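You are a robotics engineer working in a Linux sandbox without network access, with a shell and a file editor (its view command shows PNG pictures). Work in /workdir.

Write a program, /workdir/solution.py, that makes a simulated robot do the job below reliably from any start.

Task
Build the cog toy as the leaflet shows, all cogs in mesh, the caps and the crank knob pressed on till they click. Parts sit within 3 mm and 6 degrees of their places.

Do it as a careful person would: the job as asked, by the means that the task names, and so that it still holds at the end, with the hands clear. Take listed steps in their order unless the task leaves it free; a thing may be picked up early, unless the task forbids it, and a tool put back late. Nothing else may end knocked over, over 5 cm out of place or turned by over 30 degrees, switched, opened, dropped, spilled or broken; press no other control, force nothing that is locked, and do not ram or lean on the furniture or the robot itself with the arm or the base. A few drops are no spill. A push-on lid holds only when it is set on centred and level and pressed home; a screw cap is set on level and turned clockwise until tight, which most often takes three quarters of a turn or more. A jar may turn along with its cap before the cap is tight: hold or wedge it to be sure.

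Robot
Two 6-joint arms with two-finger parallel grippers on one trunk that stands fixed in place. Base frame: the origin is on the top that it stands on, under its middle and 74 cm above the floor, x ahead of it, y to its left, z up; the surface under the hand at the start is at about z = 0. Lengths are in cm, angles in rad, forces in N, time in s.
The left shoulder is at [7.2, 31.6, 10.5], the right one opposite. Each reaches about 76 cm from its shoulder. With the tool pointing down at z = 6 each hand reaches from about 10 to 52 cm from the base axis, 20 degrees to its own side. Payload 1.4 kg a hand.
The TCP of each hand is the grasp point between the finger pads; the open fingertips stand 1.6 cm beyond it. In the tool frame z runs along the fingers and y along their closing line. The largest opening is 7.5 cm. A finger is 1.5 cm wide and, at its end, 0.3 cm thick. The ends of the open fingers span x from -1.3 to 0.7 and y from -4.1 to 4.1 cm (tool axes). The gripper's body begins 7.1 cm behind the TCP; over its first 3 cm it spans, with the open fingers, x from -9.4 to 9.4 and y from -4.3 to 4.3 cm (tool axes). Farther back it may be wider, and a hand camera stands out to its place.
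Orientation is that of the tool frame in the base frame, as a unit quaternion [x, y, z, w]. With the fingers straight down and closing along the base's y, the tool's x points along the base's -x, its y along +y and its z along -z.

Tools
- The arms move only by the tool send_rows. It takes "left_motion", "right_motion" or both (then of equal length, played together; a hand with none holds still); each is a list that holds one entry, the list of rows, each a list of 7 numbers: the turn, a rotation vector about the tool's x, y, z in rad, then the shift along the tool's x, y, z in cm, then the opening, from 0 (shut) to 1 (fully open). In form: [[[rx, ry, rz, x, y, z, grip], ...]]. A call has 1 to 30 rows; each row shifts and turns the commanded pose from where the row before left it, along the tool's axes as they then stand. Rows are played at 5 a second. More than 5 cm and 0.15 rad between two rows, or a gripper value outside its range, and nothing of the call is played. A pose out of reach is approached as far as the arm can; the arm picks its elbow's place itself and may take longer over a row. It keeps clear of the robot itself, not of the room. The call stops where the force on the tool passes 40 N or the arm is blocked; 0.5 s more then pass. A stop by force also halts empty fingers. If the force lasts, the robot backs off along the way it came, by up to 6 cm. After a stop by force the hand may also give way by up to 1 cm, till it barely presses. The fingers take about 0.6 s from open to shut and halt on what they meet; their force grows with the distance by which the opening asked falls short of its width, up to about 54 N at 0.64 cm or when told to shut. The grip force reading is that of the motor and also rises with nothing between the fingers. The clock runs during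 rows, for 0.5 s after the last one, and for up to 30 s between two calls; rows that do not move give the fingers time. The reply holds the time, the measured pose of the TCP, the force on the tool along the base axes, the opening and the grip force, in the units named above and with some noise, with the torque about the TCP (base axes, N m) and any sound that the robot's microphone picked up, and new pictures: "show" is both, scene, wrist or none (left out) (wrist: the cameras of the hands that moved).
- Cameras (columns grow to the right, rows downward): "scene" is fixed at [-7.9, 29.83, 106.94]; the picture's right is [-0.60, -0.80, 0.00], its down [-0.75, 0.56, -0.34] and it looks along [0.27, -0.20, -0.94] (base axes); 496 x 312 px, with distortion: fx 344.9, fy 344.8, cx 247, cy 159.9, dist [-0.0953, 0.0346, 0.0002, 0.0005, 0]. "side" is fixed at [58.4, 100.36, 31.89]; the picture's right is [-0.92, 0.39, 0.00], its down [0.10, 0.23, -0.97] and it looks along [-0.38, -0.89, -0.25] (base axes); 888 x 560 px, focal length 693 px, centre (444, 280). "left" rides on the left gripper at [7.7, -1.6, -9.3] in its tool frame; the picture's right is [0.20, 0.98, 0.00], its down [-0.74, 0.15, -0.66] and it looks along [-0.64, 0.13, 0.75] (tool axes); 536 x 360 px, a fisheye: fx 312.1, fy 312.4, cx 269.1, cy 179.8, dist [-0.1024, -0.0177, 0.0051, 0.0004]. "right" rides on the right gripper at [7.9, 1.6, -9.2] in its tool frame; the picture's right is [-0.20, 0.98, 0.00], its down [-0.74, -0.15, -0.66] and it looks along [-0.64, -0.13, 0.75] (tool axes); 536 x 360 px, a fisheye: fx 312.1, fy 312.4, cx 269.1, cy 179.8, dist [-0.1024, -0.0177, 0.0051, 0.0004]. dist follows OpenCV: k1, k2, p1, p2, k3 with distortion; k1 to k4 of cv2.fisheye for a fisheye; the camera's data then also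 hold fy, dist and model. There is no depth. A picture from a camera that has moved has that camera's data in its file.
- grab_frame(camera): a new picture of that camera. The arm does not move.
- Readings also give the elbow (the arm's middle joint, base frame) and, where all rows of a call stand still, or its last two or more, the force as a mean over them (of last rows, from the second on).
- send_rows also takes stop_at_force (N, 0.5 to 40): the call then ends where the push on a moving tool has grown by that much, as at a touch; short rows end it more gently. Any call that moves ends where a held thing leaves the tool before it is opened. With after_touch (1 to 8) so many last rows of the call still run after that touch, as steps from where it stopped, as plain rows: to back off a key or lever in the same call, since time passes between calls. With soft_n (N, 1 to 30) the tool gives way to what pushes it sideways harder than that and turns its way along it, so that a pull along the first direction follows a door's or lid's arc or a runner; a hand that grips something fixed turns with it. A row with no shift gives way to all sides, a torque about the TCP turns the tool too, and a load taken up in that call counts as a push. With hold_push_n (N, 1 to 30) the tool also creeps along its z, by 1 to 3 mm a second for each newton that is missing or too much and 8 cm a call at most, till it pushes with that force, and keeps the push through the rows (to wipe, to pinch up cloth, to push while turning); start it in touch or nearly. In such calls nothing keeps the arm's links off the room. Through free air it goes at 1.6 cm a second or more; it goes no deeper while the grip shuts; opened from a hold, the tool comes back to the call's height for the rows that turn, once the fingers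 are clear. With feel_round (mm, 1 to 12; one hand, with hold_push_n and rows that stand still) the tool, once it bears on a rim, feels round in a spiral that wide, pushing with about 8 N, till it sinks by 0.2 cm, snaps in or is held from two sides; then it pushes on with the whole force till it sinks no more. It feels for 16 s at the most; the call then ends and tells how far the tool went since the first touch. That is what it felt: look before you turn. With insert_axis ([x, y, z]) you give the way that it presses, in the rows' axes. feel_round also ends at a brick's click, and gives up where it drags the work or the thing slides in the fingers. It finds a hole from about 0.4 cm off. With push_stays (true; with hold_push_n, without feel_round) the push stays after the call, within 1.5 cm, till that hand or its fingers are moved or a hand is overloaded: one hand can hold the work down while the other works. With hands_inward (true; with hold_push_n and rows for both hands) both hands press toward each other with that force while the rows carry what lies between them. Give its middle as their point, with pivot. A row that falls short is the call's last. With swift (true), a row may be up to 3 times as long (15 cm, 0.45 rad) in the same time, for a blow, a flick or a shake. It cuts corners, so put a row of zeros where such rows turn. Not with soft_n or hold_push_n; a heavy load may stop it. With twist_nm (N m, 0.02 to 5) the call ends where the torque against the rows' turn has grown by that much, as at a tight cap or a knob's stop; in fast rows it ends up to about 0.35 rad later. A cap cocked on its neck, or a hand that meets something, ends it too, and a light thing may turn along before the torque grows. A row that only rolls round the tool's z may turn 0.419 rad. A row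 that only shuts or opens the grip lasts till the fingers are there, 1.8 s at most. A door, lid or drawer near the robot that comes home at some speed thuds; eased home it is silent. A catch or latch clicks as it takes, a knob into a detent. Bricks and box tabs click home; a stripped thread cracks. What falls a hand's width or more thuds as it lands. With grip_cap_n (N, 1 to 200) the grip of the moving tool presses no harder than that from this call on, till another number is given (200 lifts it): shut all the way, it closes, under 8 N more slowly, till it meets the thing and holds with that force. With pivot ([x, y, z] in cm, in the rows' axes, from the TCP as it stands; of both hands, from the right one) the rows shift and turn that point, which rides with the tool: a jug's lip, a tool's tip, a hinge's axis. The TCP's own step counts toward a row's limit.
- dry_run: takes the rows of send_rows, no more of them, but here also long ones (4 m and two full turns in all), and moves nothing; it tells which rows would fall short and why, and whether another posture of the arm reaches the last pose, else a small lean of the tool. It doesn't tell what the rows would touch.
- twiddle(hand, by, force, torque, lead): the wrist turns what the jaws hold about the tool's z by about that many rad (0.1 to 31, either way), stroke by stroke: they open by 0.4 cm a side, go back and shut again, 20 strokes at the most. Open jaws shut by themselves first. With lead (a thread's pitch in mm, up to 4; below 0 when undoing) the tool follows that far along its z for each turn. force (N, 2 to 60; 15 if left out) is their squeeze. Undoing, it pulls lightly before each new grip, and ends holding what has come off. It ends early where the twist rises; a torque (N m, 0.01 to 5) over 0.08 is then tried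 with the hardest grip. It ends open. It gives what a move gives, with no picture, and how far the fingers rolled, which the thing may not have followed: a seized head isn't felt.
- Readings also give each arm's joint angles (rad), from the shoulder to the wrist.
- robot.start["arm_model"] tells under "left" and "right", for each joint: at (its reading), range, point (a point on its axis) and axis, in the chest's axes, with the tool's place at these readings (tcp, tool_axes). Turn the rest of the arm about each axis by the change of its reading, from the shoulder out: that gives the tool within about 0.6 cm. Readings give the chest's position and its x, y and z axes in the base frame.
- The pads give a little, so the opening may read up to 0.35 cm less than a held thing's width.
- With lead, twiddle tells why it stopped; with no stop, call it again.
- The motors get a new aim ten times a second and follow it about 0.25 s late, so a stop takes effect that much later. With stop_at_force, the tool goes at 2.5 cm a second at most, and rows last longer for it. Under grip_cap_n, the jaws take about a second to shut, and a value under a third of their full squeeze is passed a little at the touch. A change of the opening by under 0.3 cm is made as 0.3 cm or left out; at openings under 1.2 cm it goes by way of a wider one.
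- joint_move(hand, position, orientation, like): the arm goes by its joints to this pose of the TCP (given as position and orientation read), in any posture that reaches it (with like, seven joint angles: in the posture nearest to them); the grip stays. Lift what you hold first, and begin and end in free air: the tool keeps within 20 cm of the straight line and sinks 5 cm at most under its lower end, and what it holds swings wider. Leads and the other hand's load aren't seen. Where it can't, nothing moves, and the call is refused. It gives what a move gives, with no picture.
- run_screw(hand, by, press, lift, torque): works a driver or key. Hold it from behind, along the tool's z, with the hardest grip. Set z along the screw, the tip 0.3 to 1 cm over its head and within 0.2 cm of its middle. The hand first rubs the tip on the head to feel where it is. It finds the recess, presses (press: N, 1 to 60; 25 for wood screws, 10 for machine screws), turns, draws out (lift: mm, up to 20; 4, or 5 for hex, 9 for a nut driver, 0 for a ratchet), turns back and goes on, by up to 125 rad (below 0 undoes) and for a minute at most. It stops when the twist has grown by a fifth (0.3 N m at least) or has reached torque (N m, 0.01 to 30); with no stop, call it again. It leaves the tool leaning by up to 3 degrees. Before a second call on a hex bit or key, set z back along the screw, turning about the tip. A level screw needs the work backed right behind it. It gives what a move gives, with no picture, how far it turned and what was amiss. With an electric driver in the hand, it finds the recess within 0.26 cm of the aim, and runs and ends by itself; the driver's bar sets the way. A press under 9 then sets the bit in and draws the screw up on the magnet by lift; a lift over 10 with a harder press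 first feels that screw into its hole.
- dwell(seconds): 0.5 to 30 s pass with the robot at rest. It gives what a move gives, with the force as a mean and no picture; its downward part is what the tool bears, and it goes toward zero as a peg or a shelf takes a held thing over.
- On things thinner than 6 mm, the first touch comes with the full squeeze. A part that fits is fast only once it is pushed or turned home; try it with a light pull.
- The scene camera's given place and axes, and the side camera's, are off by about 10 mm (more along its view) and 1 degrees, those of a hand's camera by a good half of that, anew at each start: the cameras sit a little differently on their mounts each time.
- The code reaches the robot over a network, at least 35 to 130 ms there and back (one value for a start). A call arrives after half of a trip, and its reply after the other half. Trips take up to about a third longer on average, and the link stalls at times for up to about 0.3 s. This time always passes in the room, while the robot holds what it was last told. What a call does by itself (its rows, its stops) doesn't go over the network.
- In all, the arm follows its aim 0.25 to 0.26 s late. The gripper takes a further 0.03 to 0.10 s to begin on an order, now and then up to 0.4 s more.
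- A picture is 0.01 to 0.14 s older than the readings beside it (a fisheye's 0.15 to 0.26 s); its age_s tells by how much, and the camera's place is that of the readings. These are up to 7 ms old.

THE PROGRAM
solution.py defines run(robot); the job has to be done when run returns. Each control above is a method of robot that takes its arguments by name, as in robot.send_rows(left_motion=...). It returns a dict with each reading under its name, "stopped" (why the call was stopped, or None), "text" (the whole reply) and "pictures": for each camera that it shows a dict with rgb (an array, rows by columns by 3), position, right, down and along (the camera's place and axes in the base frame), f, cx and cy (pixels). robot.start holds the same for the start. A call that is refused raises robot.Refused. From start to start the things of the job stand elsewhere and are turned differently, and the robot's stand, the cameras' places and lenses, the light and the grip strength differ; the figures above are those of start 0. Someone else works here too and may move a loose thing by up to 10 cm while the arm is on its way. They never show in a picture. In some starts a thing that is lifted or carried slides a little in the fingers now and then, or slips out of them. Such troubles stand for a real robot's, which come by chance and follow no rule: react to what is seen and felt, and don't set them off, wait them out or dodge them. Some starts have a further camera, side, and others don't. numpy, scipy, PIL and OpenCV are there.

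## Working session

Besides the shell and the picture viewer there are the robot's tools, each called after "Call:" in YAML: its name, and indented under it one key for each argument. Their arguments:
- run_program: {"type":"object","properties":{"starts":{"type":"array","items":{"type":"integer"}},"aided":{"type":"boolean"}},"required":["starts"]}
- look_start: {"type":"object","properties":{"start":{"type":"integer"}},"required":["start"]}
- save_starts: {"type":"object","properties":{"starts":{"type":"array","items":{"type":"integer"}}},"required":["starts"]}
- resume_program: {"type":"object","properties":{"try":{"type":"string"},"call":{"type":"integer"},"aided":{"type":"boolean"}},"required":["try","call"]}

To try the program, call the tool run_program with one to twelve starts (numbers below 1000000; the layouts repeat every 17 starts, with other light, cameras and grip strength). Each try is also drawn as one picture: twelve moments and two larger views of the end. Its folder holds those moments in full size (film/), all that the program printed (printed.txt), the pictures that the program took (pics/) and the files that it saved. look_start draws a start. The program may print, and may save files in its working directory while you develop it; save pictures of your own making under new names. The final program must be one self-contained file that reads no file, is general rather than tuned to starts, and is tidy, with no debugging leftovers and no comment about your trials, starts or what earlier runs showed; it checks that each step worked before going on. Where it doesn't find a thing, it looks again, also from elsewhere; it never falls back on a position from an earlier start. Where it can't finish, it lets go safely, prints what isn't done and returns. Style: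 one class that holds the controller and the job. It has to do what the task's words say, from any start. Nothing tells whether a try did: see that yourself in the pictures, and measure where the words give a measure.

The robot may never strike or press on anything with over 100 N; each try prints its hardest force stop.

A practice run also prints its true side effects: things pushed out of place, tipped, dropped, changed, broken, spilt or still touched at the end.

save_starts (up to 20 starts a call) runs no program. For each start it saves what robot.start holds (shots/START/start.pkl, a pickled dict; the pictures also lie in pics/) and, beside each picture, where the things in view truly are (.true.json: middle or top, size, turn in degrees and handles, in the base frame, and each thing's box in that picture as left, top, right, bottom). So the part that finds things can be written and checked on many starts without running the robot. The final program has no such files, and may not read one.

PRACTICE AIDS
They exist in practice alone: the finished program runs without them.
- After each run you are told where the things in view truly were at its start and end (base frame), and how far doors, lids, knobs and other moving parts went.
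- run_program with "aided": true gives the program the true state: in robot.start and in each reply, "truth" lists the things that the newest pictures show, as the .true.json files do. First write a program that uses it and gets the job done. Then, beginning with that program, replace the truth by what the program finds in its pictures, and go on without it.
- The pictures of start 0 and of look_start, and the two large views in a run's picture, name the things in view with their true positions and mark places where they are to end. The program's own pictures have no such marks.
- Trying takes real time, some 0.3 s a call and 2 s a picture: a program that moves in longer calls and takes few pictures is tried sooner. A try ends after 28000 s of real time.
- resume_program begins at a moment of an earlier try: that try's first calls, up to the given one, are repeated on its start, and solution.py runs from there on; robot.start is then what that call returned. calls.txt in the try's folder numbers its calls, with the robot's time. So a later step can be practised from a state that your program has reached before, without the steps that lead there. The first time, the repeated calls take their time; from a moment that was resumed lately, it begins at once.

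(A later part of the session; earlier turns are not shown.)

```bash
    def snapshot(self, hand):
        """A view from the hand's camera, with the hand at rest."""
        if hand.name not in (self.reply.get('pictures') or {}):
            self.play_rows(hand, still=1, show='wrist')
        picture = self.reply['pictures'][hand.name]
        axes = np.array([picture['right'], picture['down'], picture['along']], float).T
        camera = pose(picture['position'], Rotation.from_matrix(axes).as_rotvec())
        shot = Record(index=hand.index, foot=hand.foot, angles=hand.angles, play=hand.play,
                      torques=gravity_torques(hand.angles),
                      mount=inv(forward(hand.foot, hand.angles)) @ camera)
        if hand.mount is None:
            hand.mount = inv(hand.reading) @ camera
            hand.lens = {key: picture[key] for key in ('f', 'fy', 'cx', 'cy', 'dist')}
        return Record(hand=hand, shot=shot, lens=hand.lens, opening=hand.opening,
                      rgb=np.float32(picture['rgb']), camera=self.camera_of(shot))

    def develop(self, view):
        """Masks the fingers and the picture's dark corners, and names the colours."""
        hand, (rows, columns) = view.hand, view.rgb.shape[:2]
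        y, x = np.indices((rows, columns))
        rim = np.hypot(x - view.lens['cx'], y - view.lens['cy']) > .45 * columns
        hidden = np.uint8(rim & (view.rgb.max(2) < 20))
        pieces = [np.linspace(*finger[level:level + 2], 4).reshape(-1, 3)
                  for finger in finger_corners(view.opening) for level in range(3)]
        pieces += [np.array([(x, y + dy, z) for x, z in ((.9, -5.6), (-9, -5), (.9, -8))
                             for dy in (0, 1.5)]) for y in np.arange(-6, 5, 1.5)]
        for piece in pieces:
            outline = cv2.convexHull(np.int32(self.in_hand_pixels(hand, piece)))
            cv2.fillConvexPoly(hidden, outline, 1)
        hidden[[0, -1]] = hidden[:, [0, -1]] = 1
        view.clear = cv2.dilate(hidden, np.ones((7, 7), np.uint8)) == 0
        view.labels, hand.chroma = classify(view.rgb, view.clear, hand.chroma)
        return view

    def look(self, hand):
        return self.develop(self.snapshot(hand))

    def find_fingertips(self, hand, views):
        """The open fingers are what stays dark while all else goes by."""
        light = np.percentile([view.rgb.mean(2) for view in views], 70, axis=0).astype(np.float32)
        light = cv2.resize(light, None, fx=4, fy=4, interpolation=cv2.INTER_CUBIC)
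        tips = []
        for finger in finger_corners(FULL_OPENING):
            tip, knee = self.in_hand_pixels(hand, finger[:2, :2].mean(1))
            corner = np.int32(4 * (tip - (55, 55))).clip(0)
            window = light[corner[1]:corner[1] + 520, corner[0]:corner[0] + 440]
            dark = np.uint8(window < np.percentile(window, (2, 70)).mean())
            _, pieces, stats, _ = cv2.connectedComponentsWithStats(dark)
            points = np.argwhere(pieces == 1 + stats[1:, cv2.CC_STAT_AREA].argmax())[:, ::-1]
            outward = points @ unit(tip - knee)
            tips.append((points[outward > outward.max() - 4].mean(0) + corner - 1.5) / 4
                        + .5 * unit(tip - knee))
        hand.tips = np.array(tips)

    def find_leaflet(self, views):
        """The leaflet's foot is a stretch of paper with table before it and at both ends."""
        def pattern(x, y):
            beside = np.abs(y) - LEAFLET.width / 2
            return ((x > 0) & (x < 2) & (beside < 0), (x < 0) & (x > -2) & (beside < 0),
                    (np.abs(x) < 1.5) & (beside > 0) & (beside < 3))
        table = from_above(views, 0, 'table')
        layers = [from_above(views, 0, 'white'), table, table / 2]
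        score, frame = best_rectangle(layers, pattern, np.arange(-70, 71, 2) * DEG)
        self.log('leaflet', score, frame[:2, 3], heading(frame) / DEG)  #dbg
        if score > 1.6:
            self.leaflet = frame
            self.furniture = self.map_furniture()

    # ------------------------------------------------------------ the board

    def toy(self, without=None):
        """The board's solids with those of the parts on it, in the board's frame."""
        return self.models['board'] + [body for part in self.fitted_parts() if part is not without
                                       for body in placed(self.models[part.kind], part.seat)]

    def carried(self):
        return [(self.models[hand.held.kind], hand.held.pose) for hand in self.hands if hand.held]

    def fit_slab(self, view, guess, covariance, widths):
        """Fits the board's outline to where the table ends."""
        toy, region = self.toy(), ~shows(view, 'table') * (1 - .5 * ~shows(view, 'wood'))
        return fit(view, toy[:1], guess, covariance, widths, (), region,
                   [(toy[1:], guess)] + self.carried())

    def fit_toy(self, view, guess, covariance, widths=(6, 3)):
        """Fits the board with all that is on it, starting from a guess and from its outline."""
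        outline = self.fit_slab(view, guess, covariance, widths)
        fits = [fit(view, self.toy(), start, covariance, fine=(6, 4, 2.5, 1.5, 1.2), others=self.carried())
                for start in [guess] + ([outline.pose] if outline else [])]
        return max(filter(None, fits), key=lambda found: found.support, default=None)

    def find_board(self, views):
        """Finds the board anew and calibrates the arms on it, from rough to fine."""
        def pattern(x, y):
            out = np.maximum(np.abs(x) - BOARD.length / 2, np.abs(y) - BOARD.width / 2)
            return out < 0, (out > 0) & (out < 3)
        colours = {'wood'} | {KINDS[part.kind].colour for part in self.fitted_parts()} - {'white', 'black'}
        layers = [from_above(views, 1.5, *colours), from_above(views, 1.5, 'table')]
        score, frame = best_rectangle(layers, pattern, np.arange(0, 180, 4) * DEG)
        if score < 1.05:
            raise RuntimeError('the board is not in sight')
        board, earlier = Record(pose=frame), self.sightings
        inner = apply(frame, np.c_[board_outline() * .8, np.full(len(board_outline()), BOARD.height)])
        cover = [lookup(shows(view, *colours), pixels_of(view, inner)).mean() for view in views]
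        good = [views[i] for i in np.argsort(cover)[::-1] if cover[i] > .12]
        for widths, slack in (((45, 30, 20, 12, 8, 5, 3), 20), ((20, 12, 8, 5, 3), 8)):
            self.sightings = list(earlier)
            for view in good:
                noise = loose(slack / 10, slack / 200) + view_noise(view, board.pose, slack)
                found = self.fit_slab(view, board.pose, noise, widths)
                if found and found.support > .7 and found.count > 30:
                    self.note(view, found, board, found.pose)
                    self.calibrate(2 * (slack > 10), views)
            self.calibrate(4, views)
        turns = [board.pose, board.pose @ about('z', np.pi)]
        fits = [[self.fit_toy(view, guess, view_noise(view, guess, 4)) for view in good] for guess in turns]
        better = np.argmax([sum(found.support for found in row if found) for row in fits])
        board.pose, self.sightings = turns[better], list(earlier)
        for view, found in zip(good, fits[better]):
            if found and found.support > .5 and found.count > 40:
                self.note(view, found, board, found.pose)
        if len(self.sightings) < len(earlier) + 2:
            raise RuntimeError('the board could not be measured')
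        self.calibrate(4, views)
        self.board = board

    def fit_seated(self, view, part, board, lift=0.):
        """Fits a part at its seat on the board, free to turn and to sit somewhat higher."""
        spec = KINDS[part.kind]
        return fit(view, self.models[part.kind], board @ part.seat,
                   loose(.05, .1 * bool(spec.teeth), .03 + lift), (10, 6, 3),
                   region=shows(view, spec.colour), others=[(self.toy(part), board)] + self.carried())

    def locate_board(self, view):
        """Where this view has the board, after reading how its cogs are turned. None if it is
        not where it was."""
        guess = self.board.pose
        noise = loose(.15, .01) + view_noise(view, guess, 2)
        found = self.fit_toy(view, guess, noise, (12, 6, 3))
        if not found:
            return None
        cogs = [part for part in self.fitted_parts() if KINDS[part.kind].teeth]
        for part in cogs:
            cog = self.fit_seated(view, part, found.pose)
            if cog and cog.support > .6 and cog.count > 40:
                turn = heading(inv(found.pose @ part.seat) @ cog.pose)
                self.log('   ', part.kind, 'turned', round(turn / DEG, 1), round(cog.support, 2), cog.count)  #dbg
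                part.seat = part.seat @ about('z', turn)
        if cogs:
            found = fit(view, self.toy(), found.pose, noise, others=self.carried()) or found
        self.log('  board', round(found.support, 2), found.count, gap(found.pose, guess), np.sqrt(np.diag(found.spread))[:3])  #dbg
        if found.support < .55:
            return None
        if norm(gap(found.pose, guess) * (1, 1, 0, 0, 0, 12)) > .7:
            self.board = Record(pose=pose(found.pose[:3, 3] * (1, 1, 0), heading(found.pose) * UP))
        self.note(view, found, self.board, found.pose)
        seen = inv(view.camera) @ found.pose
        self.calibrate(1, [view])
        return view.camera @ seen

    # ------------------------------------------------------------ the loose parts

    def fitted_parts(self):
        return [part for part in self.parts if part.seat is not None]

    def loose_parts(self):
        return [part for part in self.parts if part.seat is None
                and all(part is not hand.held for hand in self.hands)]

    def forget(self, part):
        self.parts = [other for other in self.parts if other is not part]
        self.last_seen[part.kind] = middle_of(part.kind, part.pose) * (1, 1, 0)

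    def fit_part(self, view, kind, guess, odd, shift=.6, coarse=(5, 3)):
        """Fits a part that rests flat on the table or, if it is odd, anyhow."""
        turn = .15 * bool(KINDS[kind].teeth) if abs(guess[2, 2]) > .9 else .4
        noise = loose(shift, turn, .7 * odd, .25 * odd) + view_noise(view, guess, 1.5)
        found = fit(view, self.models[kind], guess, noise, coarse, region=shows(view, KINDS[kind].colour),
                    others=[(self.toy(), self.board.pose)] + self.carried())
        if found:
            found.odd = odd
        return found

    def blobs(self, view, kind, anywhere):
        """The rays toward patches of a part's colour and size; unless it may be anywhere, only
        toward those that have the bare table round them."""
        spec, eye = KINDS[kind], view.camera[:3, 3]
        patch = cv2.morphologyEx(np.uint8(shows(view, spec.colour)), cv2.MORPH_OPEN,
                                 cv2.getStructuringElement(cv2.MORPH_CROSS, (3, 3)))
        taken = [middle_of(kind, self.board.pose @ part.seat) for part in self.fitted_parts()
                 if part.kind == kind]
        taken += [middle_of(kind, hand.held.pose) for hand in self.hands
                  if hand.held and hand.held.kind == kind]
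        for outline in cv2.findContours(patch, cv2.RETR_EXTERNAL, cv2.CHAIN_APPROX_NONE)[0]:
            hull = cv2.convexHull(outline)
            size = cv2.moments(hull)
            if size['m00'] < 25:
                continue
            centre = np.array([size['m10'], size['m01']]) / size['m00']
            ray = view.camera[:3, :3] @ unproject(view.lens, centre)
            if ray[2] > -.3 or any(norm(np.cross(spot - eye, ray)) < spec.radius for spot in taken):
                continue
            spot = eye + ray * (.8 - eye[2]) / ray[2]
            thick = DISC if spec.teeth else min(spec.height, 2.5)
            area = size['m00'] * (norm(spot - eye) / view.lens['f']) ** 2
            expected = np.pi * spec.radius ** 2 * -ray[2] + 2 * spec.radius * thick * norm(ray[:2])
            filled = shows(view, spec.colour)[cv2.fillConvexPoly(0 * patch, hull, 1) > 0].mean()
            around = outline[:, 0] + 5 * unit(outline[:, 0] - centre)
            alone = (lookup(view.clear, around).mean() > .85
                     and lookup(shows(view, 'table'), around).mean() > .6)
            if (.35 < area / expected < 2.6 and filled > (.8 if kind == 'knob' else .45)
                    and height_at(self.furniture, spot) < .5 and (alone or anywhere)):
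                yield ray

    def identify(self, view, kind, ray, anywhere):
        """How a part rests along this ray: the best fit of the ways it could."""
        spec, eye = KINDS[kind], view.camera[:3, 3]
        phases = np.arange(3) * 2 * np.pi / 3 / spec.teeth if spec.teeth else [0]
        flat = [(0, 0, phase) for phase in phases]
        lying = [(yaw, np.pi / 2, 0) for yaw in np.arange(8) * np.pi / 4]
        if spec.teeth:
            other = [(0, np.pi, phase) for phase in phases]
            leaning = [(yaw, lean, phase) for yaw in np.arange(6) * np.pi / 3 for lean in (.4, .8)
                       for phase in phases]
        else:
            other, leaning = (flat if kind == 'knob' else lying), []
        rounds = [(lying if kind == 'knob' else flat, 0, False)]
        if anywhere:
            rounds += [(other, 0, False)]
            spot = apply(inv(self.board.pose), (eye + ray * (2 - eye[2]) / ray[2])[None])[0]
            near = (np.abs(spot[:2]) < np.array([BOARD.length, BOARD.width]) / 2 + spec.radius + 1).all()
            rounds += [(rounds[0][0] + other + leaning, level, True)
                       for level in ((BOARD.height, SEAT + DISC, 0) if near else (0,))]
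        best = None
        for ways, level, odd in rounds:
            for yaw, lean, phase in ways:
                guess = resting(kind, level * UP, yaw, lean) @ about('z', phase)
                spot = eye + ray * (middle_of(kind, guess)[2] - .2 - eye[2]) / ray[2]
                found = self.fit_part(view, kind, pose(spot * (1, 1, 0)) @ guess, odd)
                if found and found.share > (.4 if anywhere else .7):
                    found.score = found.support - .1 * odd
                    best = found if not best or found.score > best.score else best
            if best and best.score > .8:
                break
        return best if best and best.support > .68 else None

    def votes(self, view, kind, frames):
        """What a view says for each of a part's look-alike poses."""
        spec = KINDS[kind]
        if kind == 'red cog':
            top = np.c_[circle(.15, 6) + (PIN.offset, 0), np.full(6, DISC + PIN.height - .15)]
            pixels = pixels_of(view, apply(frames, top))
            pale = np.log((lookup(view.rgb[..., 1], pixels) + 4) / (lookup(view.rgb[..., 0], pixels) + 4))
            clear = lookup(view.clear, pixels).all(1)
            return clear * (pale.mean(1) - np.median(pale[clear]) - .15) if clear.sum() > 5 else 0
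        if kind == 'yellow cog':
            fits = [fit(view, self.models[kind][1:2], frame, loose(.01, .005), fine=(1.5,))
                    for frame in frames[:7]]
            return np.tile([found.support if found else 0 for found in fits], 2)
        if kind not in PRESSED:
            return np.zeros(len(frames)) if spec.teeth else frames[:, 2, 2]
        toward = apply(inv(frames[0]), view.camera[None, :3, 3])[0] - spec.height / 2 * UP
        end, facing = spec.height * (toward[2] > 0), abs(unit(toward)[2]) - .25
        rings = [pixels_of(view, apply(frames[0], np.c_[circle(radius, 12), np.full(12, end)]))
                 for radius in (.12, .68)]
        if facing < 0 or not lookup(view.clear, rings[0]).all():
            return 0
        centre, rim = (np.median(lookup(view.rgb[..., 0], ring)) for ring in rings)
        hollow = np.clip((.78 - centre / (rim + 1)) * 5, -1, 1) * facing * 10 / norm(toward)
        return hollow * np.array((-1, 1) if end else (1, -1))

    def take_sighting(self, view, part, found):
        """Takes a fit as a part's pose; of those that look alike, the one with most votes."""
        frames = nearest_twin(part.kind, found.pose, part.pose) @ twins(part.kind)
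        part.votes = part.votes + self.votes(view, part.kind, frames)
        best = part.votes.argmax()
        part.pose, part.votes, part.odd = frames[best], np.roll(part.votes, -best), found.odd
        part.looks += found.support
        if part.mark and not found.odd and found.pose[2, 2] > .99:
            self.note(view, found, part.mark, nearest_twin(part.kind, found.pose, part.mark.pose))

    def register(self, view, lost=None):
        """Updates the list of loose parts from a view; one kind may be looked for anywhere."""
        for part in self.loose_parts():
            middle = middle_of(part.kind, part.pose)
            pixels = pixels_of(view, middle + np.c_[circle(.5, 8), np.zeros(8)])
            if lookup(shows(view, 'table'), pixels).all() and norm(middle - view.camera[:3, 3]) < 35:
                self.log('  gone', part.kind, middle)  #dbg
                self.forget(part)
        for kind in KINDS:
            if sum(part.kind == kind for part in self.fitted_parts()) == sum(step.kind == kind for step in STEPS):
                continue
            for ray in self.blobs(view, kind, kind == lost):
                found = self.identify(view, kind, ray, kind == lost)
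                if found:
                    self.take_sighting(view, self.part_at(kind, found), found)

    def part_at(self, kind, found):
        """The loose part that a fit is of: a known one, or a new one."""
        middle = middle_of(kind, found.pose)
        for part in self.loose_parts():
            if part.kind == kind and norm(middle_of(kind, part.pose) - middle) < 1.9:
                return part
        level = pose(middle * (1, 1, 0), heading(found.pose) * UP)
        part = Record(kind=kind, pose=found.pose, odd=found.odd, looks=0., votes=np.zeros(len(twins(kind))),
                      mark=Record(pose=level), seat=None, in_hand=None, tried=[])
        self.parts.append(part)
        self.log('  new', kind, middle, posture(found.pose), round(found.support, 2), found.odd)  #dbg
        return part

    def sweep(self, hand):
        """Views that show the hand's half of the table."""
        views, hand.grip = [], 1.
        for stance in SURVEY:
            try:
                self.travel(hand, self.stance(hand, *stance), not views, still=2, show='wrist')
                views.append(self.snapshot(hand))
            except RuntimeError:
                continue
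        self.park(hand)
        return views

    def survey(self):
        """Looks over the whole table with both hands, calibrates and lists the things."""
        views = []
        for hand in self.hands:
            own = self.sweep(hand)
            self.find_fingertips(hand, own)
            views += own
        self.calibrate(3, views)
        for view in views:
            self.develop(view)
        self.find_board(views)
        self.find_leaflet(views)
        for view in views:
            self.register(view)
        self.calibrate(3, views)
        for part in self.parts:
            if part.pose[2, 2] > .99:
                part.pose = nearest_twin(part.kind, part.mark.pose, part.pose)
        self.log('survey', [(p.kind, posture(p.pose), middle_of(p.kind, p.pose)[:2].round(1).tolist(), round(float(p.looks), 1)) for p in self.parts])  #dbg
        return views  #dbg

    def views_of(self, spot, count):
        """Views of a spot from several sides, taken as they are asked for."""
        yaw, tilt, back = (each.ravel() for each in np.meshgrid(
            np.arange(12) * np.pi / 6, np.array([0, 15, 30, 45]) * DEG, (10, 14, 19)))
        tools = pose(spot) @ about('z', yaw) @ about('y', np.pi - tilt) @ pose(np.outer(back, (.35, 0, -1)))
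        hands = [hand for hand in self.hands if hand.held] or self.hands
        costs = np.array([self.effort(hand, tools, -1.5, self.heights(), FULL_OPENING, hand.held)
                          for hand in hands]) + (tilt / (25 * DEG)) ** 2 + np.abs(back - 14) / 8
        for _ in range(count):
            which, best = np.unravel_index(costs.argmin(), costs.shape)
            if not np.isfinite(costs.min()):
                return
            costs += 6 * (np.abs(wrap(yaw - yaw[best])) < 1.2)
            costs[1 - which:2 - which] += 1
            hand = hands[which]
            hand.grip = 0. if hand.held else 1.
            self.park(self.hands[1 - hand.index])
            self.travel(hand, tools[best], still=3, show='wrist')
            yield self.look(hand)
EOF
cat > c_2job.py <<'EOF'

    # ------------------------------------------------------------ planning

    @staticmethod
    def grasps(part):
        """Tool poses that would hold a part where it rests."""
        spec, frame, count, shifts = KINDS[part.kind], part.pose, 24, [0]
        tips = spec.tips
        if posture(frame) == 'lying':
            axis = frame[:3, 2]
            side = unit(np.cross(UP, axis))
            frame = pose(middle_of(part.kind, frame))
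            frame[:3, :3] = np.c_[axis, side, np.cross(axis, side)]
            count, tips = 2, .15 - spec.radius
            shifts = np.unique(np.array([-1, 0, 1]) * max(0, spec.height / 2 - .85))
        elif posture(frame) == 'inverted':
            frame, tips = frame @ twins(part.kind)[1], .15
        elif part.kind == 'yellow cog':
            count = PINION.teeth
        yaw, tilt, shift = (each.ravel() for each in np.meshgrid(
            np.arange(count) * 2 * np.pi / count, TILTS, shifts))
        corners = FINGER[0] - PAD
        drop = (np.outer(np.cos(tilt), corners[:, 2]) + np.outer(np.sin(tilt), corners[:, 0])).max(1)
        return (frame @ pose(np.c_[shift, 0 * shift, drop + tips]) @ about('z', yaw)
                @ about('y', np.pi - tilt) @ pose(-PAD))

    def effort(self, hand, tools, rise, ground, opening, load=None):
        """How awkward it is to move between these poses and so far above them; infinite where
        it can't be done. A hand that already holds a part makes do with smaller margins."""
        least, tight = (1 * DEG, -.4) if hand.held else (3 * DEG, -.1)
        cost = np.full(len(tools), np.inf)
        which = np.flatnonzero(self.leeway(hand, self.angles_for(hand, tools, rounds=0)) > -4 * DEG)
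        if len(which):
            low, high = (self.angles_for(hand, raised(tools[which], z), rounds=1) for z in sorted((0, rise)))
            leeway = np.minimum(self.leeway(hand, low), self.leeway(hand, high))
            which, low, leeway = (each[leeway > least] for each in (which, low, leeway))
        if len(which):
            room, wide = (self.room(hand, low, ground, opening + more, load) for more in (0, 1.5))
            cost[which] = np.where(room > tight, 2 * np.exp(-leeway / (4 * DEG)) + .1 * low[:, 5] ** 2
                                   + low[:, 4] ** 2 + .5 * (wide < -.1) + 2 * (room < -.1), np.inf)
        return cost

    @staticmethod
    def lift_for(part, ground):
        """How far a part has to go straight up to be free."""
        return max(HOVER, height_at(ground, part.pose[:3, 3]) + 1 - part.pose[2, 3])

    def holds(self, part, ground):
        """The best ways to hold a part, for each hand that can: tool poses in its frame, and costs."""
        for hand in self.hands:
            if hand.held is part:
                return [(hand, inv(part.in_hand)[None], np.zeros(1))]
        tools, options = self.grasps(part), []
        for hand in self.hands:
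            cost = self.effort(hand, tools, self.lift_for(part, ground), ground, KINDS[part.kind].width + 1.6)
            cost += (slant(tools) / (30 * DEG)) ** 2
            for failed in part.tried:
                cost += 3 * (norm(gap(tools, failed) * (1, 1, 1, 8, 8, 8), axis=1) < 4)
            which = np.argsort(cost)[:np.isfinite(cost).sum()]
            if len(which):
                options.append((hand, inv(part.pose) @ tools[which], cost[which]))
        return options

    def plans(self, part, goals, rise, ground, on_board):
        """For each group of goals, the least awkward way for one hand to bring a part there."""
        best = [Record(cost=np.inf) for _ in goals]
        for hand, holds, picking in self.holds(part, ground):
            count = min(len(holds), 6000 // goals[..., 0, 0].size + 8) if posture(part.pose) == 'upright' else None
            tools = (goals[:, :, None] @ holds[:count]).reshape(-1, 4, 4)
            cost = self.effort(hand, tools, rise, ground, KINDS[part.kind].width + 1)
            cost += (slant(tools) / ((16 if on_board else 60) * DEG)) ** 2
            cost = cost.reshape(*goals.shape[:2], -1) + picking[:count]
            cost += 12 * np.abs(wrap(slant(goals), np.pi / 2))[..., None]
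            for group, table in enumerate(cost):
                goal, hold = np.unravel_index(table.argmin(), table.shape)
                if table.min() < best[group].cost:
                    best[group] = Record(cost=table.min(), hand=hand, hold=holds[hold],
                                         goal=goals[group, goal], on_board=on_board)
        return best

    def seats(self, step):
        """The poses on the board at which a step's part may end, a cog's in mesh with its mate."""
        spot, teeth = AXLES[step.axle] * (1, 1, 0), KINDS[step.kind].teeth
        fitted = {part.kind: part.seat for part in self.fitted_parts()}
        yaws = np.arange(24) * np.pi / 12
        if step.kind == 'knob':
            spot = apply(fitted['red cog'], np.array([[PIN.offset, 0, 0]]))[0] * (1, 1, 0)
        if step.kind in MATES:
            mate, count = MATES[step.kind]
            line = np.arctan2(*(spot - fitted[mate][:3, 3])[1::-1])
            turned = count * (line - heading(fitted[mate])) - np.pi
            yaws = line + np.pi + (turned + 2 * np.pi * np.arange(teeth)) / teeth
        return pose(spot + step.height * UP, np.outer(yaws, UP))

    @staticmethod
    def span(step):
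        """The height of the peg's top over the part's seat, and the height where it is let go."""
        top = PIN.height if step.kind == 'knob' else AXLES[step.axle, 2] - step.height
        return top, max(0., top - KINDS[step.kind].height - .8) if 'spacer' in step.kind else 0.

    def plan_fitting(self, part, step, ground):
        top, end = self.span(step)
        goals = raised(self.board.pose @ self.seats(step), end)
        return self.plans(part, goals[None], top + 1.6 - end, ground, True)[0]

    def free_spots(self, part, ground):
        """Bare spots on the table, spread out, the roomy ones and those between the arms first."""
        room = cv2.distanceTransform(np.uint8(ground < .3), cv2.DIST_L2, 5) * CELL
        spots = np.dstack([*np.mgrid[9:48:1.5, -48:49:1.5], np.zeros((26, 65))]).reshape(-1, 3)
        spare = height_at(room, spots) - max(KINDS[part.kind].radius, KINDS[part.kind].height / 2)
        reach = np.array([norm(spots - hand.foot, axis=1) for hand in self.hands])
        score = np.minimum(spare, 8) - .4 * (reach.max(0) - 38).clip(0, 12)
        score[(spare < 1.5) | (reach.min(0) < 16) | (reach.min(0) > 46)] = -np.inf
        chosen = []
        while len(chosen) < 20 and np.isfinite(score.max()):
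            chosen.append(spots[score.argmax()])
            score[norm(spots - chosen[-1], axis=1) < 8] = -np.inf
        return np.array(chosen).reshape(-1, 3)

    @staticmethod
    def rests(part, spots, how):
        """Poses over each spot from which a part would come to rest in this posture."""
        spec, now = KINDS[part.kind], posture(part.pose)
        tipping = np.arctan2(spec.radius, spec.height / 2)
        leans = {'upright': 0, 'lying': np.pi / 2, 'inverted': np.pi}[how] + np.zeros(1)
        if how != now or part.odd:
            leans = leans + np.array([0, .33, .44]) * (tipping if how == 'upright' else np.pi / 2 - tipping)
        yaw, lean = (each.ravel() for each in np.meshgrid(np.arange(12) * np.pi / 6, leans))
        return resting(part.kind, spots[:, None], yaw, lean)

    def route(self, part, step):
        """The next move for a part: onto the board, or to a spot from which it gets on better."""
        ground, now = self.heights(without=part), posture(part.pose)
        best = self.plan_fitting(part, step, ground) if now == 'upright' else Record(cost=np.inf)
        spots = self.free_spots(part, ground)
        if best.cost < RELAY + 1 or not len(spots):
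            return best
        stages = ['upright', 'lying', 'inverted']
        stage = stages.index(now)
        for how in stages[max(stage - 1, 0):stage + 1]:
            goals = self.rests(part, spots, how)
            if how == now != 'upright':
                goals = goals[:6, :12:3].reshape(-1, 1, 4, 4)
            for plan in sorted(self.plans(part, goals, HOVER, ground, False), key=lambda plan: plan.cost):
                plan.cost += RELAY + 40 * stages.index(how)
                if plan.cost >= best.cost:
                    break
                spot = middle_of(part.kind, plan.goal) * (1, 1, 0)
                there = Record(**{**vars(part), 'odd': False, 'tried': [], 'pose': resting(
                    part.kind, spot, heading(plan.goal), stages.index(how) * np.pi / 2)})
                if how == 'upright':
                    onward = self.plan_fitting(there, step, ground)
                else:
                    onward = self.plans(there, self.rests(there, spot[None], stages[stages.index(how) - 1]),
                                        HOVER, ground, False)[0]
                plan.cost += min(onward.cost, 20 + norm(spot - self.board.pose[:3, 3]) / 4)
                best = plan if plan.cost < best.cost else best
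        return best

    def choose(self, step):
        """The part for a step and its next move; None if no such part is known."""
        parts = [part for part in self.loose_parts() if part.kind == step.kind]
        if not parts:
            return None, None
        doubts = [3 / (1 + part.looks) ** 2 - 3 * (part.in_hand is not None) for part in parts]
        direct = [self.plan_fitting(part, step, self.heights(without=part)).cost
                  if posture(part.pose) == 'upright' else np.inf for part in parts]
        far = [norm(part.pose[:3, 3] - self.board.pose[:3, 3]) / 20 for part in parts]
        for index in np.argsort(np.minimum(direct, 6 + np.array(far)) + doubts):
            plan = self.route(parts[index], step)
            if np.isfinite(plan.cost):
                return parts[index], plan
        raise RuntimeError(f'no hand can take the {step.kind}')

    # ------------------------------------------------------------ handling

    def measure_loose(self, view, part):
        """Measures a part from close by; tells whether it is about where it was thought to be."""
        before = part.pose
        found = self.fit_part(view, part.kind, before, part.odd, .4, (14, 10, 6, 3))
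        self.log('  hover', found and (round(found.support, 2), found.count, gap(found.pose, before), np.sqrt(np.diag(found.spread))[:3]), part.votes[:2])  #dbg
        if not found or found.support < .6:
            self.forget(part)
            self.register(view, part.kind)
            return False
        if norm(gap(found.pose, before)[:2]) > .8:
            part.mark = None
        self.take_sighting(view, part, found)
        seen = inv(view.camera) @ part.pose
        self.calibrate(1, [view])
        part.pose = view.camera @ seen
        return norm(gap(part.pose, before) * (1, 1, 1, 6, 6, 6)) < 1.5

    def pick(self, part, plan):
        hand, spec = plan.hand, KINDS[part.kind]
        lift = self.lift_for(part, self.heights(without=part))
        self.park(self.hands[1 - hand.index])
        hand.grip = min(1., (spec.width + 1.6) / FULL_OPENING)
        part.tried.append(part.pose @ plan.hold)
        self.travel(hand, raised(part.pose @ plan.hold, lift), still=3, show='wrist')
        if not self.measure_loose(self.look(hand), part):
            part.tried.pop()
            return
        self.close_in(hand, part.pose @ plan.hold, (.9, .1), .2)
        self.set_grip(hand, 0)
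        self.log('  gripped', hand.opening)  #dbg
        if not -.5 < hand.opening - spec.width < .35:
            self.set_grip(hand, spec.width + 1.6)
            raise RuntimeError(f'the fingers missed the {part.kind}')
        part.in_hand = inv(self.tool(hand)) @ part.pose
        part.in_hand[1, 3] -= middle_of(part.kind, part.in_hand)[1]
        hand.held, part.mark, part.tried = part, None, []
        self.glide(hand, raised(self.tool(hand), lift))

    def measure_held(self, view, part):
        """Measures how a part sits in the fingers, in which it may have slid or turned."""
        spec, tool = KINDS[part.kind], self.tool(view.hand)
        axes = np.kron(np.eye(2), tool[:3, :3])
        steady = np.array([.15, .04, .1, .012, .015 + .05 * part.odd, .05 * bool(spec.teeth)])
        fits = [fit(view, self.models[part.kind], part.pose, axes * spread ** 2 @ axes.T, coarse,
                    region=shows(view, spec.colour))
                for spread, coarse in ((steady, (6, 3)), (steady + (.3, 0, .3, 0, .12, 0), (20, 12, 6, 3)))]
        self.log('  held', [found and (round(found.support, 2), found.count, gap(found.pose, part.pose) @ axes) for found in fits])  #dbg
        scores = [found.support + bonus if found else 0 for found, bonus in zip(fits, (.15, 0))]
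        if max(scores) > .55:
            part.pose = fits[np.argmax(scores)].pose
            part.in_hand = inv(tool) @ part.pose

    def let_go(self, hand, rise, **options):
        part, hand.held = hand.held, None
        self.set_grip(hand, hand.opening + 1.1)
        self.glide(hand, raised(self.tool(hand), rise), **options)
        return part

    def put_down(self, part, plan):
        """Sets a held part on the table, if the picture shows the spot still free."""
        hand, spec = plan.hand, KINDS[part.kind]
        self.travel(hand, raised(plan.goal, HOVER) @ plan.hold, still=3, show='wrist')
        view = self.look(hand)
        self.measure_held(view, part)
        self.register(view)
        ground, goal = self.heights(), plan.goal @ inv(part.in_hand)
        if not np.isfinite(self.effort(hand, goal[None], HOVER, ground, spec.width + 1, part)[0]):
            raise RuntimeError(f'there is no room to put the {part.kind} down')
        self.close_in(hand, goal, (.7,), 1)
        self.sink(hand, self.tool(hand)[2, 3] - goal[2, 3] + .2)
        lean = np.round(slant(-plan.goal) / (np.pi / 2)) * np.pi / 2
        part.pose = resting(part.kind, middle_of(part.kind, part.pose) * (1, 1, 0), heading(part.pose), lean)
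        part.odd = False
        self.let_go(hand, HOVER)

    def line_up(self, part, step, hand, height, twist):
        """Looks at the held part and the board together, and brings it right over its peg."""
        view = self.look(hand)
        self.measure_held(view, part)
        board = self.locate_board(view)
        if board is None:
            self.find_board(list(self.views_of(self.board.pose[:3, 3], 3)))
            raise RuntimeError('the board was not where it had been')
        seats = board @ self.seats(step)
        seat = seats[(seats[:, :3, 0] @ part.pose[:3, 0]).argmax()]
        if step.kind in MATES:
            seat = seat @ about('z', twist * 2 * np.pi / KINDS[step.kind].teeth)
        else:
            seat = seat @ about('z', wrap(heading(part.pose) - heading(seat)))
        goal = seat @ inv(part.in_hand)
        end = self.span(step)[1]
        if not np.isfinite(self.effort(hand, raised(goal, end)[None], height - end, self.heights(),
                                       KINDS[step.kind].width + 1)[0]):
            raise RuntimeError(f'the {step.kind} can not be put on as it is held')
        self.close_in(hand, goal, (height + .6, height + .3), .09)
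        return seat

    def press_home(self, part, hand, seat, top):
        """Presses a cap or the knob on till it clicks; tells whether it did."""
        clicks = self.clicks
        self.sink(hand, part.pose[2, 3] - seat[2, 3] - .1)
        for force, width in ((16, 4), (28, 2)):
            if self.clicks == clicks and (force < 20 or part.pose[2, 3] < seat[2, 3] + top - .35):
                self.feel(hand, force, width)
                self.log('  pressed', force, gap(part.pose, seat)[:3])  #dbg
        return self.clicks > clicks

    def slide_on(self, part, step, hand, seat, top):
        """Slides a spacer or a cog down its axle; tells whether it got there."""
        def above():
            return part.pose[2, 3] - seat[2, 3]
        if self.sink(hand, above() - top + 1.1) > .65:
            self.feel(hand, 6, 5)
            self.log('  felt', gap(part.pose, seat)[:3])  #dbg
            if above() > top - .6:
                return False
        if step.kind in MATES and above() > .7 and self.sink(hand, above() - .3) > .55:
            return False
        end = self.span(step)[1]
        if above() > end:
            self.sink(hand, above() - end + .1)
        return above() < end + .55

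    def put_on(self, part, step, plan):
        """Puts a held part on its peg, and checks in a picture that it sits at its place."""
        hand, top = plan.hand, self.span(step)[0]
        hover = raised(plan.goal, top + 1 - self.span(step)[1]) @ plan.hold
        self.travel(hand, raised(hover, .6), still=1)
        for twist in (0, 0, .25, -.25, .5):
            self.glide(hand, hover, still=2, show='wrist')
            seat = self.line_up(part, step, hand, top, twist)
            hover = raised(seat, top + 1) @ inv(part.in_hand)
            if (self.press_home(part, hand, seat, top) if step.kind in PRESSED
                    else self.slide_on(part, step, hand, seat, top)):
                break
            self.glide(hand, raised(self.tool(hand), hover[2, 3] + .6 - self.tool(hand)[2, 3]))
        else:
            raise RuntimeError(f'the {step.kind} does not go on')
        part.seat = self.seats(step)[0]
        part.seat = part.seat @ about('z', heading(part.pose) - heading(self.board.pose @ part.seat))
        self.let_go(hand, hover[2, 3] + .6 - self.tool(hand)[2, 3], still=3, show='wrist')
        if not self.sits(self.look(hand), part) and not any(
                self.sits(view, part) for view in self.views_of((self.board.pose @ part.seat)[:3, 3], 3)):
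            part.pose, part.seat = self.board.pose @ part.seat, None
            self.forget(part)
            raise RuntimeError(f'the {step.kind} does not sit at its place')

    def sits(self, view, part):
        board = self.locate_board(view)
        found = board is not None and self.fit_seated(view, part, board, .3)
        self.log('  check', found and (round(found.support, 2), found.count, gap(found.pose, board @ part.seat)))  #dbg
        return bool(found) and found.support > .45 and norm(gap(found.pose, board @ part.seat)[:3]) < .3

    # ------------------------------------------------------------ the job

    def search(self, step):
        """Looks for a part of a step's kind: where one was last seen, then over the whole table."""
        def found(view):
            self.register(view, step.kind)
            return any(part.kind == step.kind for part in self.loose_parts())
        for spot in (self.last_seen.pop(step.kind, None), None, self.board.pose[:3, 3]):
            if spot is not None:
                if any(found(view) for view in self.views_of(spot, 3)):
                    return
                continue
            for hand in sorted(self.hands, key=lambda hand: -self.tool(hand)[1, 3] * hand.side):
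                self.park(self.hands[1 - hand.index])
                if sum(found(self.develop(view)) for view in self.sweep(hand)):
                    return
        raise RuntimeError(f'no {step.kind} is in sight')

    def back_off(self):
        """After a trouble, takes a hand that is down among the things straight up."""
        for hand in self.hands:
            ground = self.heights()
            for _ in range(3):
                if self.room(hand, hand.angles, ground, hand.opening, hand.held) > 1:
                    break
                try:
                    self.glide(hand, raised(self.tool(hand), 2))
                except RuntimeError:
                    break

    def advance(self, step):
        """Makes one move toward the end of a step."""
        held = next((hand.held for hand in self.hands if hand.held), None)
        part, plan = (held, self.route(held, step)) if held else self.choose(step)
        self.log('==', step.kind, step.axle, 'held' if held else 'free', part and (part.pose[:3, 3], posture(part.pose), round(plan.cost, 1)), *((plan.hand.name, 'board' if plan.on_board else plan.goal[:3, 3], 'tilts', round(float(slant(part.pose @ plan.hold) / DEG)), round(float(slant(plan.goal @ plan.hold) / DEG))) if plan and np.isfinite(plan.cost) else ()))  #dbg
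        if not part:
            self.search(step)
        elif not held:
            self.pick(part, plan)
        elif not np.isfinite(plan.cost):
            raise RuntimeError(f'there is nowhere to put the {step.kind}')
        elif plan.on_board:
            self.put_on(part, step, plan)
        else:
            self.put_down(part, plan)

    def build(self):
        """Works through the leaflet's steps."""
        while len(self.fitted_parts()) < len(STEPS):
            done, troubles = len(self.fitted_parts()), []
            for _ in range(30):
                self.robot.checkpoint(self)  #dbg
                try:
                    self.advance(STEPS[done])
                except (RuntimeError, self.robot.Refused) as trouble:
                    print(f'trouble: {trouble}')
                    self.log('TROUBLE', trouble)  #dbg
                    troubles.append(str(trouble))
                    self.back_off()
                if len(self.fitted_parts()) > done or troubles[-4:] == 4 * troubles[-1:] != []:
                    break
            if len(self.fitted_parts()) == done:
                raise RuntimeError(troubles[-1] if troubles else 'no move helped')

    def finish(self):
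        """Sets down what a hand still holds and takes both hands out of the way."""
        for hand in self.hands:
            try:
                if hand.held:
                    part, ground = hand.held, self.heights()
                    goals = self.rests(part, self.free_spots(part, ground), posture(part.pose))
                    plan = self.plans(part, goals.reshape(1, -1, 4, 4), HOVER, ground, False)[0]
                    if np.isfinite(plan.cost):
                        self.put_down(part, plan)
                self.park(hand)
            except (RuntimeError, self.robot.Refused) as trouble:
                print(f'trouble with the {hand.name} hand at the end: {trouble}')

    def run(self):
        try:
            if not self.board:  #dbg
                self.survey()  #dbg
            self.build()
        except (RuntimeError, self.robot.Refused) as trouble:
            missing = [f'{step.kind} at axle {step.axle + 1}' for step in STEPS[len(self.fitted_parts()):]]
            print(f'Stopped because {trouble}. Not put on: {", ".join(missing)}.')
        else:
            print('The cog toy is built.')
        self.finish()
EOF
python - <<'EOF'
s=open('a_base.py').read()
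s=s.replace("FULL_OPENING = 7.5\n","FULL_OPENING = 7.5\n# Which of the seven readings are these joints, and what they read at zero.\nJOINTS, JOINT_ZERO = [0, 1, 3, 4, 5, 6], np.array([0, 0, 0, 0, np.pi / 2, 0])\n")
s=s.replace("HOVER = 3.5\n","HOVER = 3.5\nRELAY = 2.\n")
s=s.replace('''def joint_frames(''','''def slant(tool):
    """How far a z axis is from pointing straight down."""
    return np.arccos((-tool[..., 2, 2]).clip(-1, 1))


def joint_frames(''',1)
a=s.index("def best_rectangle")
s=s[:a]+'''def from_above(views, height, *colours):
    """A map, in half centimetres from (0, -80), of how often a spot showed these colours."""
    y, x = np.mgrid[-80:80:.5, 0:90:.5]
    spots = np.dstack([x, y, np.full(x.shape, height)])
    votes, looks = 0. * x, .2
    for view in views:
        pixels = pixels_of(view, spots)
        weight = lookup(view.clear, pixels) * (40 / norm(spots - view.camera[:3, 3], axis=2)) ** 2
        votes, looks = votes + weight * lookup(shows(view, *colours), pixels), looks + weight
    return votes / looks


def best_rectangle(layers, pattern, headings):
    """The score and the pose at which a pattern, one mask of x and y for each layer of such a
    map, covers most of them."""
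    x, y = np.meshgrid(*[np.arange(-24, 24.25, .5)] * 2)
    results = []
    for angle in headings:
        cos, sin = np.cos(angle), np.sin(angle)
        masks = pattern(cos * x + sin * y, cos * y - sin * x)
        score = sum(cv2.filter2D(np.float32(layer), -1, np.float32(mask / mask.sum()),
                                 borderType=cv2.BORDER_CONSTANT) for layer, mask in zip(layers, masks))
        _, top, _, where = cv2.minMaxLoc(score)
        results.append((top, *where, angle))
    top, column, row, angle = max(results)
    return top, pose((column / 2, row / 2 - 80, 0), angle * UP)


def stamp(ground, points, top):
    """Raises a map of heights to this top within the hull of these points."""
    hull = cv2.convexHull(np.int32((points[:, :2] - MAP_CORNER) / CELL + .5))
    patch = cv2.fillConvexPoly(np.zeros(MAP_SIZE, np.uint8), hull, 1)
    np.maximum(ground, top, out=ground, where=patch > 0)


def height_at(ground, spots):
    return lookup(ground, (spots[..., :2] - MAP_CORNER) / CELL)
'''
open('a_base.py','w').write(s)
s=open('z_dev.py').read()
s=s.replace("    def __getattr__(self, name):","""    def checkpoint(self, job):
        with open(f'state_{self.calls}.pkl', 'wb') as f:
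            _pickle.dump({k: v for k, v in vars(job).items() if k not in ('robot', 'models', 'furniture', 'reply')}, f)

    def __getattr__(self, name):""")
s+='''

def restore(job, path):
    vars(job).update(_pickle.load(open(path, 'rb')))
    job.furniture = job.map_furniture()
'''
open('z_dev.py','w').write(s)
open('m_main.py','w').write('''

def run(robot):
    CogToy(Recorder(robot)).run()
''')
EOF
rm c_job.py m_exp.py m_survey.py; ./build.sh m_main.py; cd ../dev
python - <<'EOF'
s=open('t_sur.py').read()
s=s.replace("middle_of(p)","middle_of(p.kind,p.pose)").replace("p.how","posture(p.pose)").replace("round(float(p.votes),2))","round(float(p.votes[0]-np.sort(p.votes)[-2 if p.kind!='yellow cog' else -3]),2),d and round(wrap(heading(p.pose)/DEG-T[min(d)[1]]['yaw'],{'red cog':360,'yellow cog':180,'knob':360}.get(p.kind,360/(KINDS[p.kind].teeth or 3600))),1))")
s=s.replace(",job.find_leaflet(views))",")").replace("job.from_above","from_above")
open('t_sur.py','w').write(s)
EOF
python t_sur.py 007_start24; for r in 9 22; do python t_sur.py 007_start$r | grep -v "short sp\|  cap\|^  \["; done
```

```text
007_start24 3.9 s
scale 1.0021 board err [0.01 0.04] -0.2 n 14 of 92 leaf (array([52.5, -1. ]), 0)
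 stand [ 0. -0. -0.] [ 0.08 -0.74  0.02]
  [ 1.54  0.21  0.12  3.13 -0.51 -1.91] [-0.51 -0.42 -0.15] [ 0.28  0.18 -0.36] [ 0.    0.03  0.11  0.59  2.14 -0.18] [-0.19  0.    0.01  0.03 -0.04  0.01] [ 0.4  -0.09 -0.53 -0.33]
  [ 2.21 -0.05 -0.06  0.01  2.51  2.08] [-0.06  0.17  0.42] [-0.27  0.2   0.61] [ 0.    0.05  0.03  0.3   2.58 -0.19] [-0.19  0.01 -0.    0.03 -0.02 -0.01] [ 0.38 -0.03 -1.07 -0.47]
 chi2 [0.54 0.91 2.15 3.6 ]
   short spacer upright [49.41 23.4 ] [-0.05  0.1 ] 4.7 10.0 -0.0
   short spacer upright [34.68 28.59] [-0.03  0.09] 6.4 14.0 -0.0
   cap upright [40.53 15.25] [ 0.06 -0.  ] 5.0 1.19 0.0
   cap upright [44.88 10.2 ] [0.07 0.03] 7.0 1.11 -0.0
   cap upright [48.14  0.41] [0.07 0.06] 8.0 1.05 -0.0
   cap upright [43.88 -3.87] [-0.   -0.01] 8.3 1.49 0.0
   short spacer upright [ 43.46 -16.84] [-0.07 -0.07] 5.2 12.0 -0.0
   blue cog upright [30.34 14.86] [-0.04  0.08] 4.7 0.0 0.3
   tall spacer upright [13.71 17.2 ] [-0.    0.06] 3.4 8.0 -0.0
   yellow cog upright [ 2.03 14.4 ] [-0.05 -0.03] 1.5 0.91 -0.0
   cap upright [ 34.33 -40.04] [ 0.08 -0.11] 5.0 1.64 0.0
   purple cog upright [ 24.72 -44.99] [-0.06 -0.1 ] 3.7 0.0 -0.1
   knob lying [ 40.38 -36.61] None 3.9 0.46 []
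   green cog upright [ 59.75 -28.16] [ 0.01 -0.11] 2.6 0.0 0.2
   short spacer upright [ 28.77 -14.3 ] [ 0.01 -0.03] 5.4 12.0 -0.0
   red cog upright [ 18.6  -23.51] [-0.01  0.03] 1.7 0.56 0.2
 missing [] 16 err 0.09 0.13
007_start9 4.0 s
scale 0.9971 board err [0.03 0.04] -0.4 n 14 of 88 leaf (array([54., -5.]), 0)
 stand [-0.    0.   -0.12] [-0.07 -0.77 -0.02]
 chi2 [0.48 1.16 2.47 3.84]
   tall spacer upright [18.16 32.92] [-0.18 -0.22] 3.7 8.0 0.0
   yellow cog upright [39.55 38.04] [-0.12 -0.07] 2.2 1.44 0.5
   blue cog upright [53.57 29.64] [ 0.01 -0.01] 6.3 0.0 0.3
   green cog upright [ 10.47 -13.63] [0.1  0.05] 2.8 0.0 0.0
   knob lying [ 42.23 -35.16] None 3.8 0.25 []
   red cog upright [ 32.37 -39.86] [-0.14  0.18] 1.7 0.36 0.1
   purple cog upright [ 36.64 -25.39] [ 0.06 -0.06] 4.8 0.0 -0.2
 missing [] 16 err 0.12 0.35
007_start22 4.0 s
scale 1.0021 board err [ 0.01 -0.06] -0.2 n 15 of 76 leaf (array([ 54., -11.]), 0)
 stand [0.   0.   0.25] [ 0.07 -0.9  -0.04]
 chi2 [0.63 0.95 1.63 2.99]
   blue cog upright [39.52 16.62] [-0.03  0.09] 4.7 0.0 -0.4
   yellow cog upright [24.67 20.33] [-0.01  0.07] 2.8 1.42 0.1
   tall spacer upright [ 7.47 -8.05] [-0.02  0.01] 2.7 6.0 -0.0
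   green cog upright [ 24.23 -57.75] [ 0.03 -0.09] 3.6 0.0 -0.5
   knob lying [ 35.16 -39.49] None 4.8 0.18 []
   purple cog upright [ 54.11 -51.81] [0.01 0.01] 1.8 0.0 -0.2
   red cog upright [ 22.57 -40.91] [-0.02 -0.12] 1.7 0.21 -0.3
 missing [] 16 err 0.09 0.16
```

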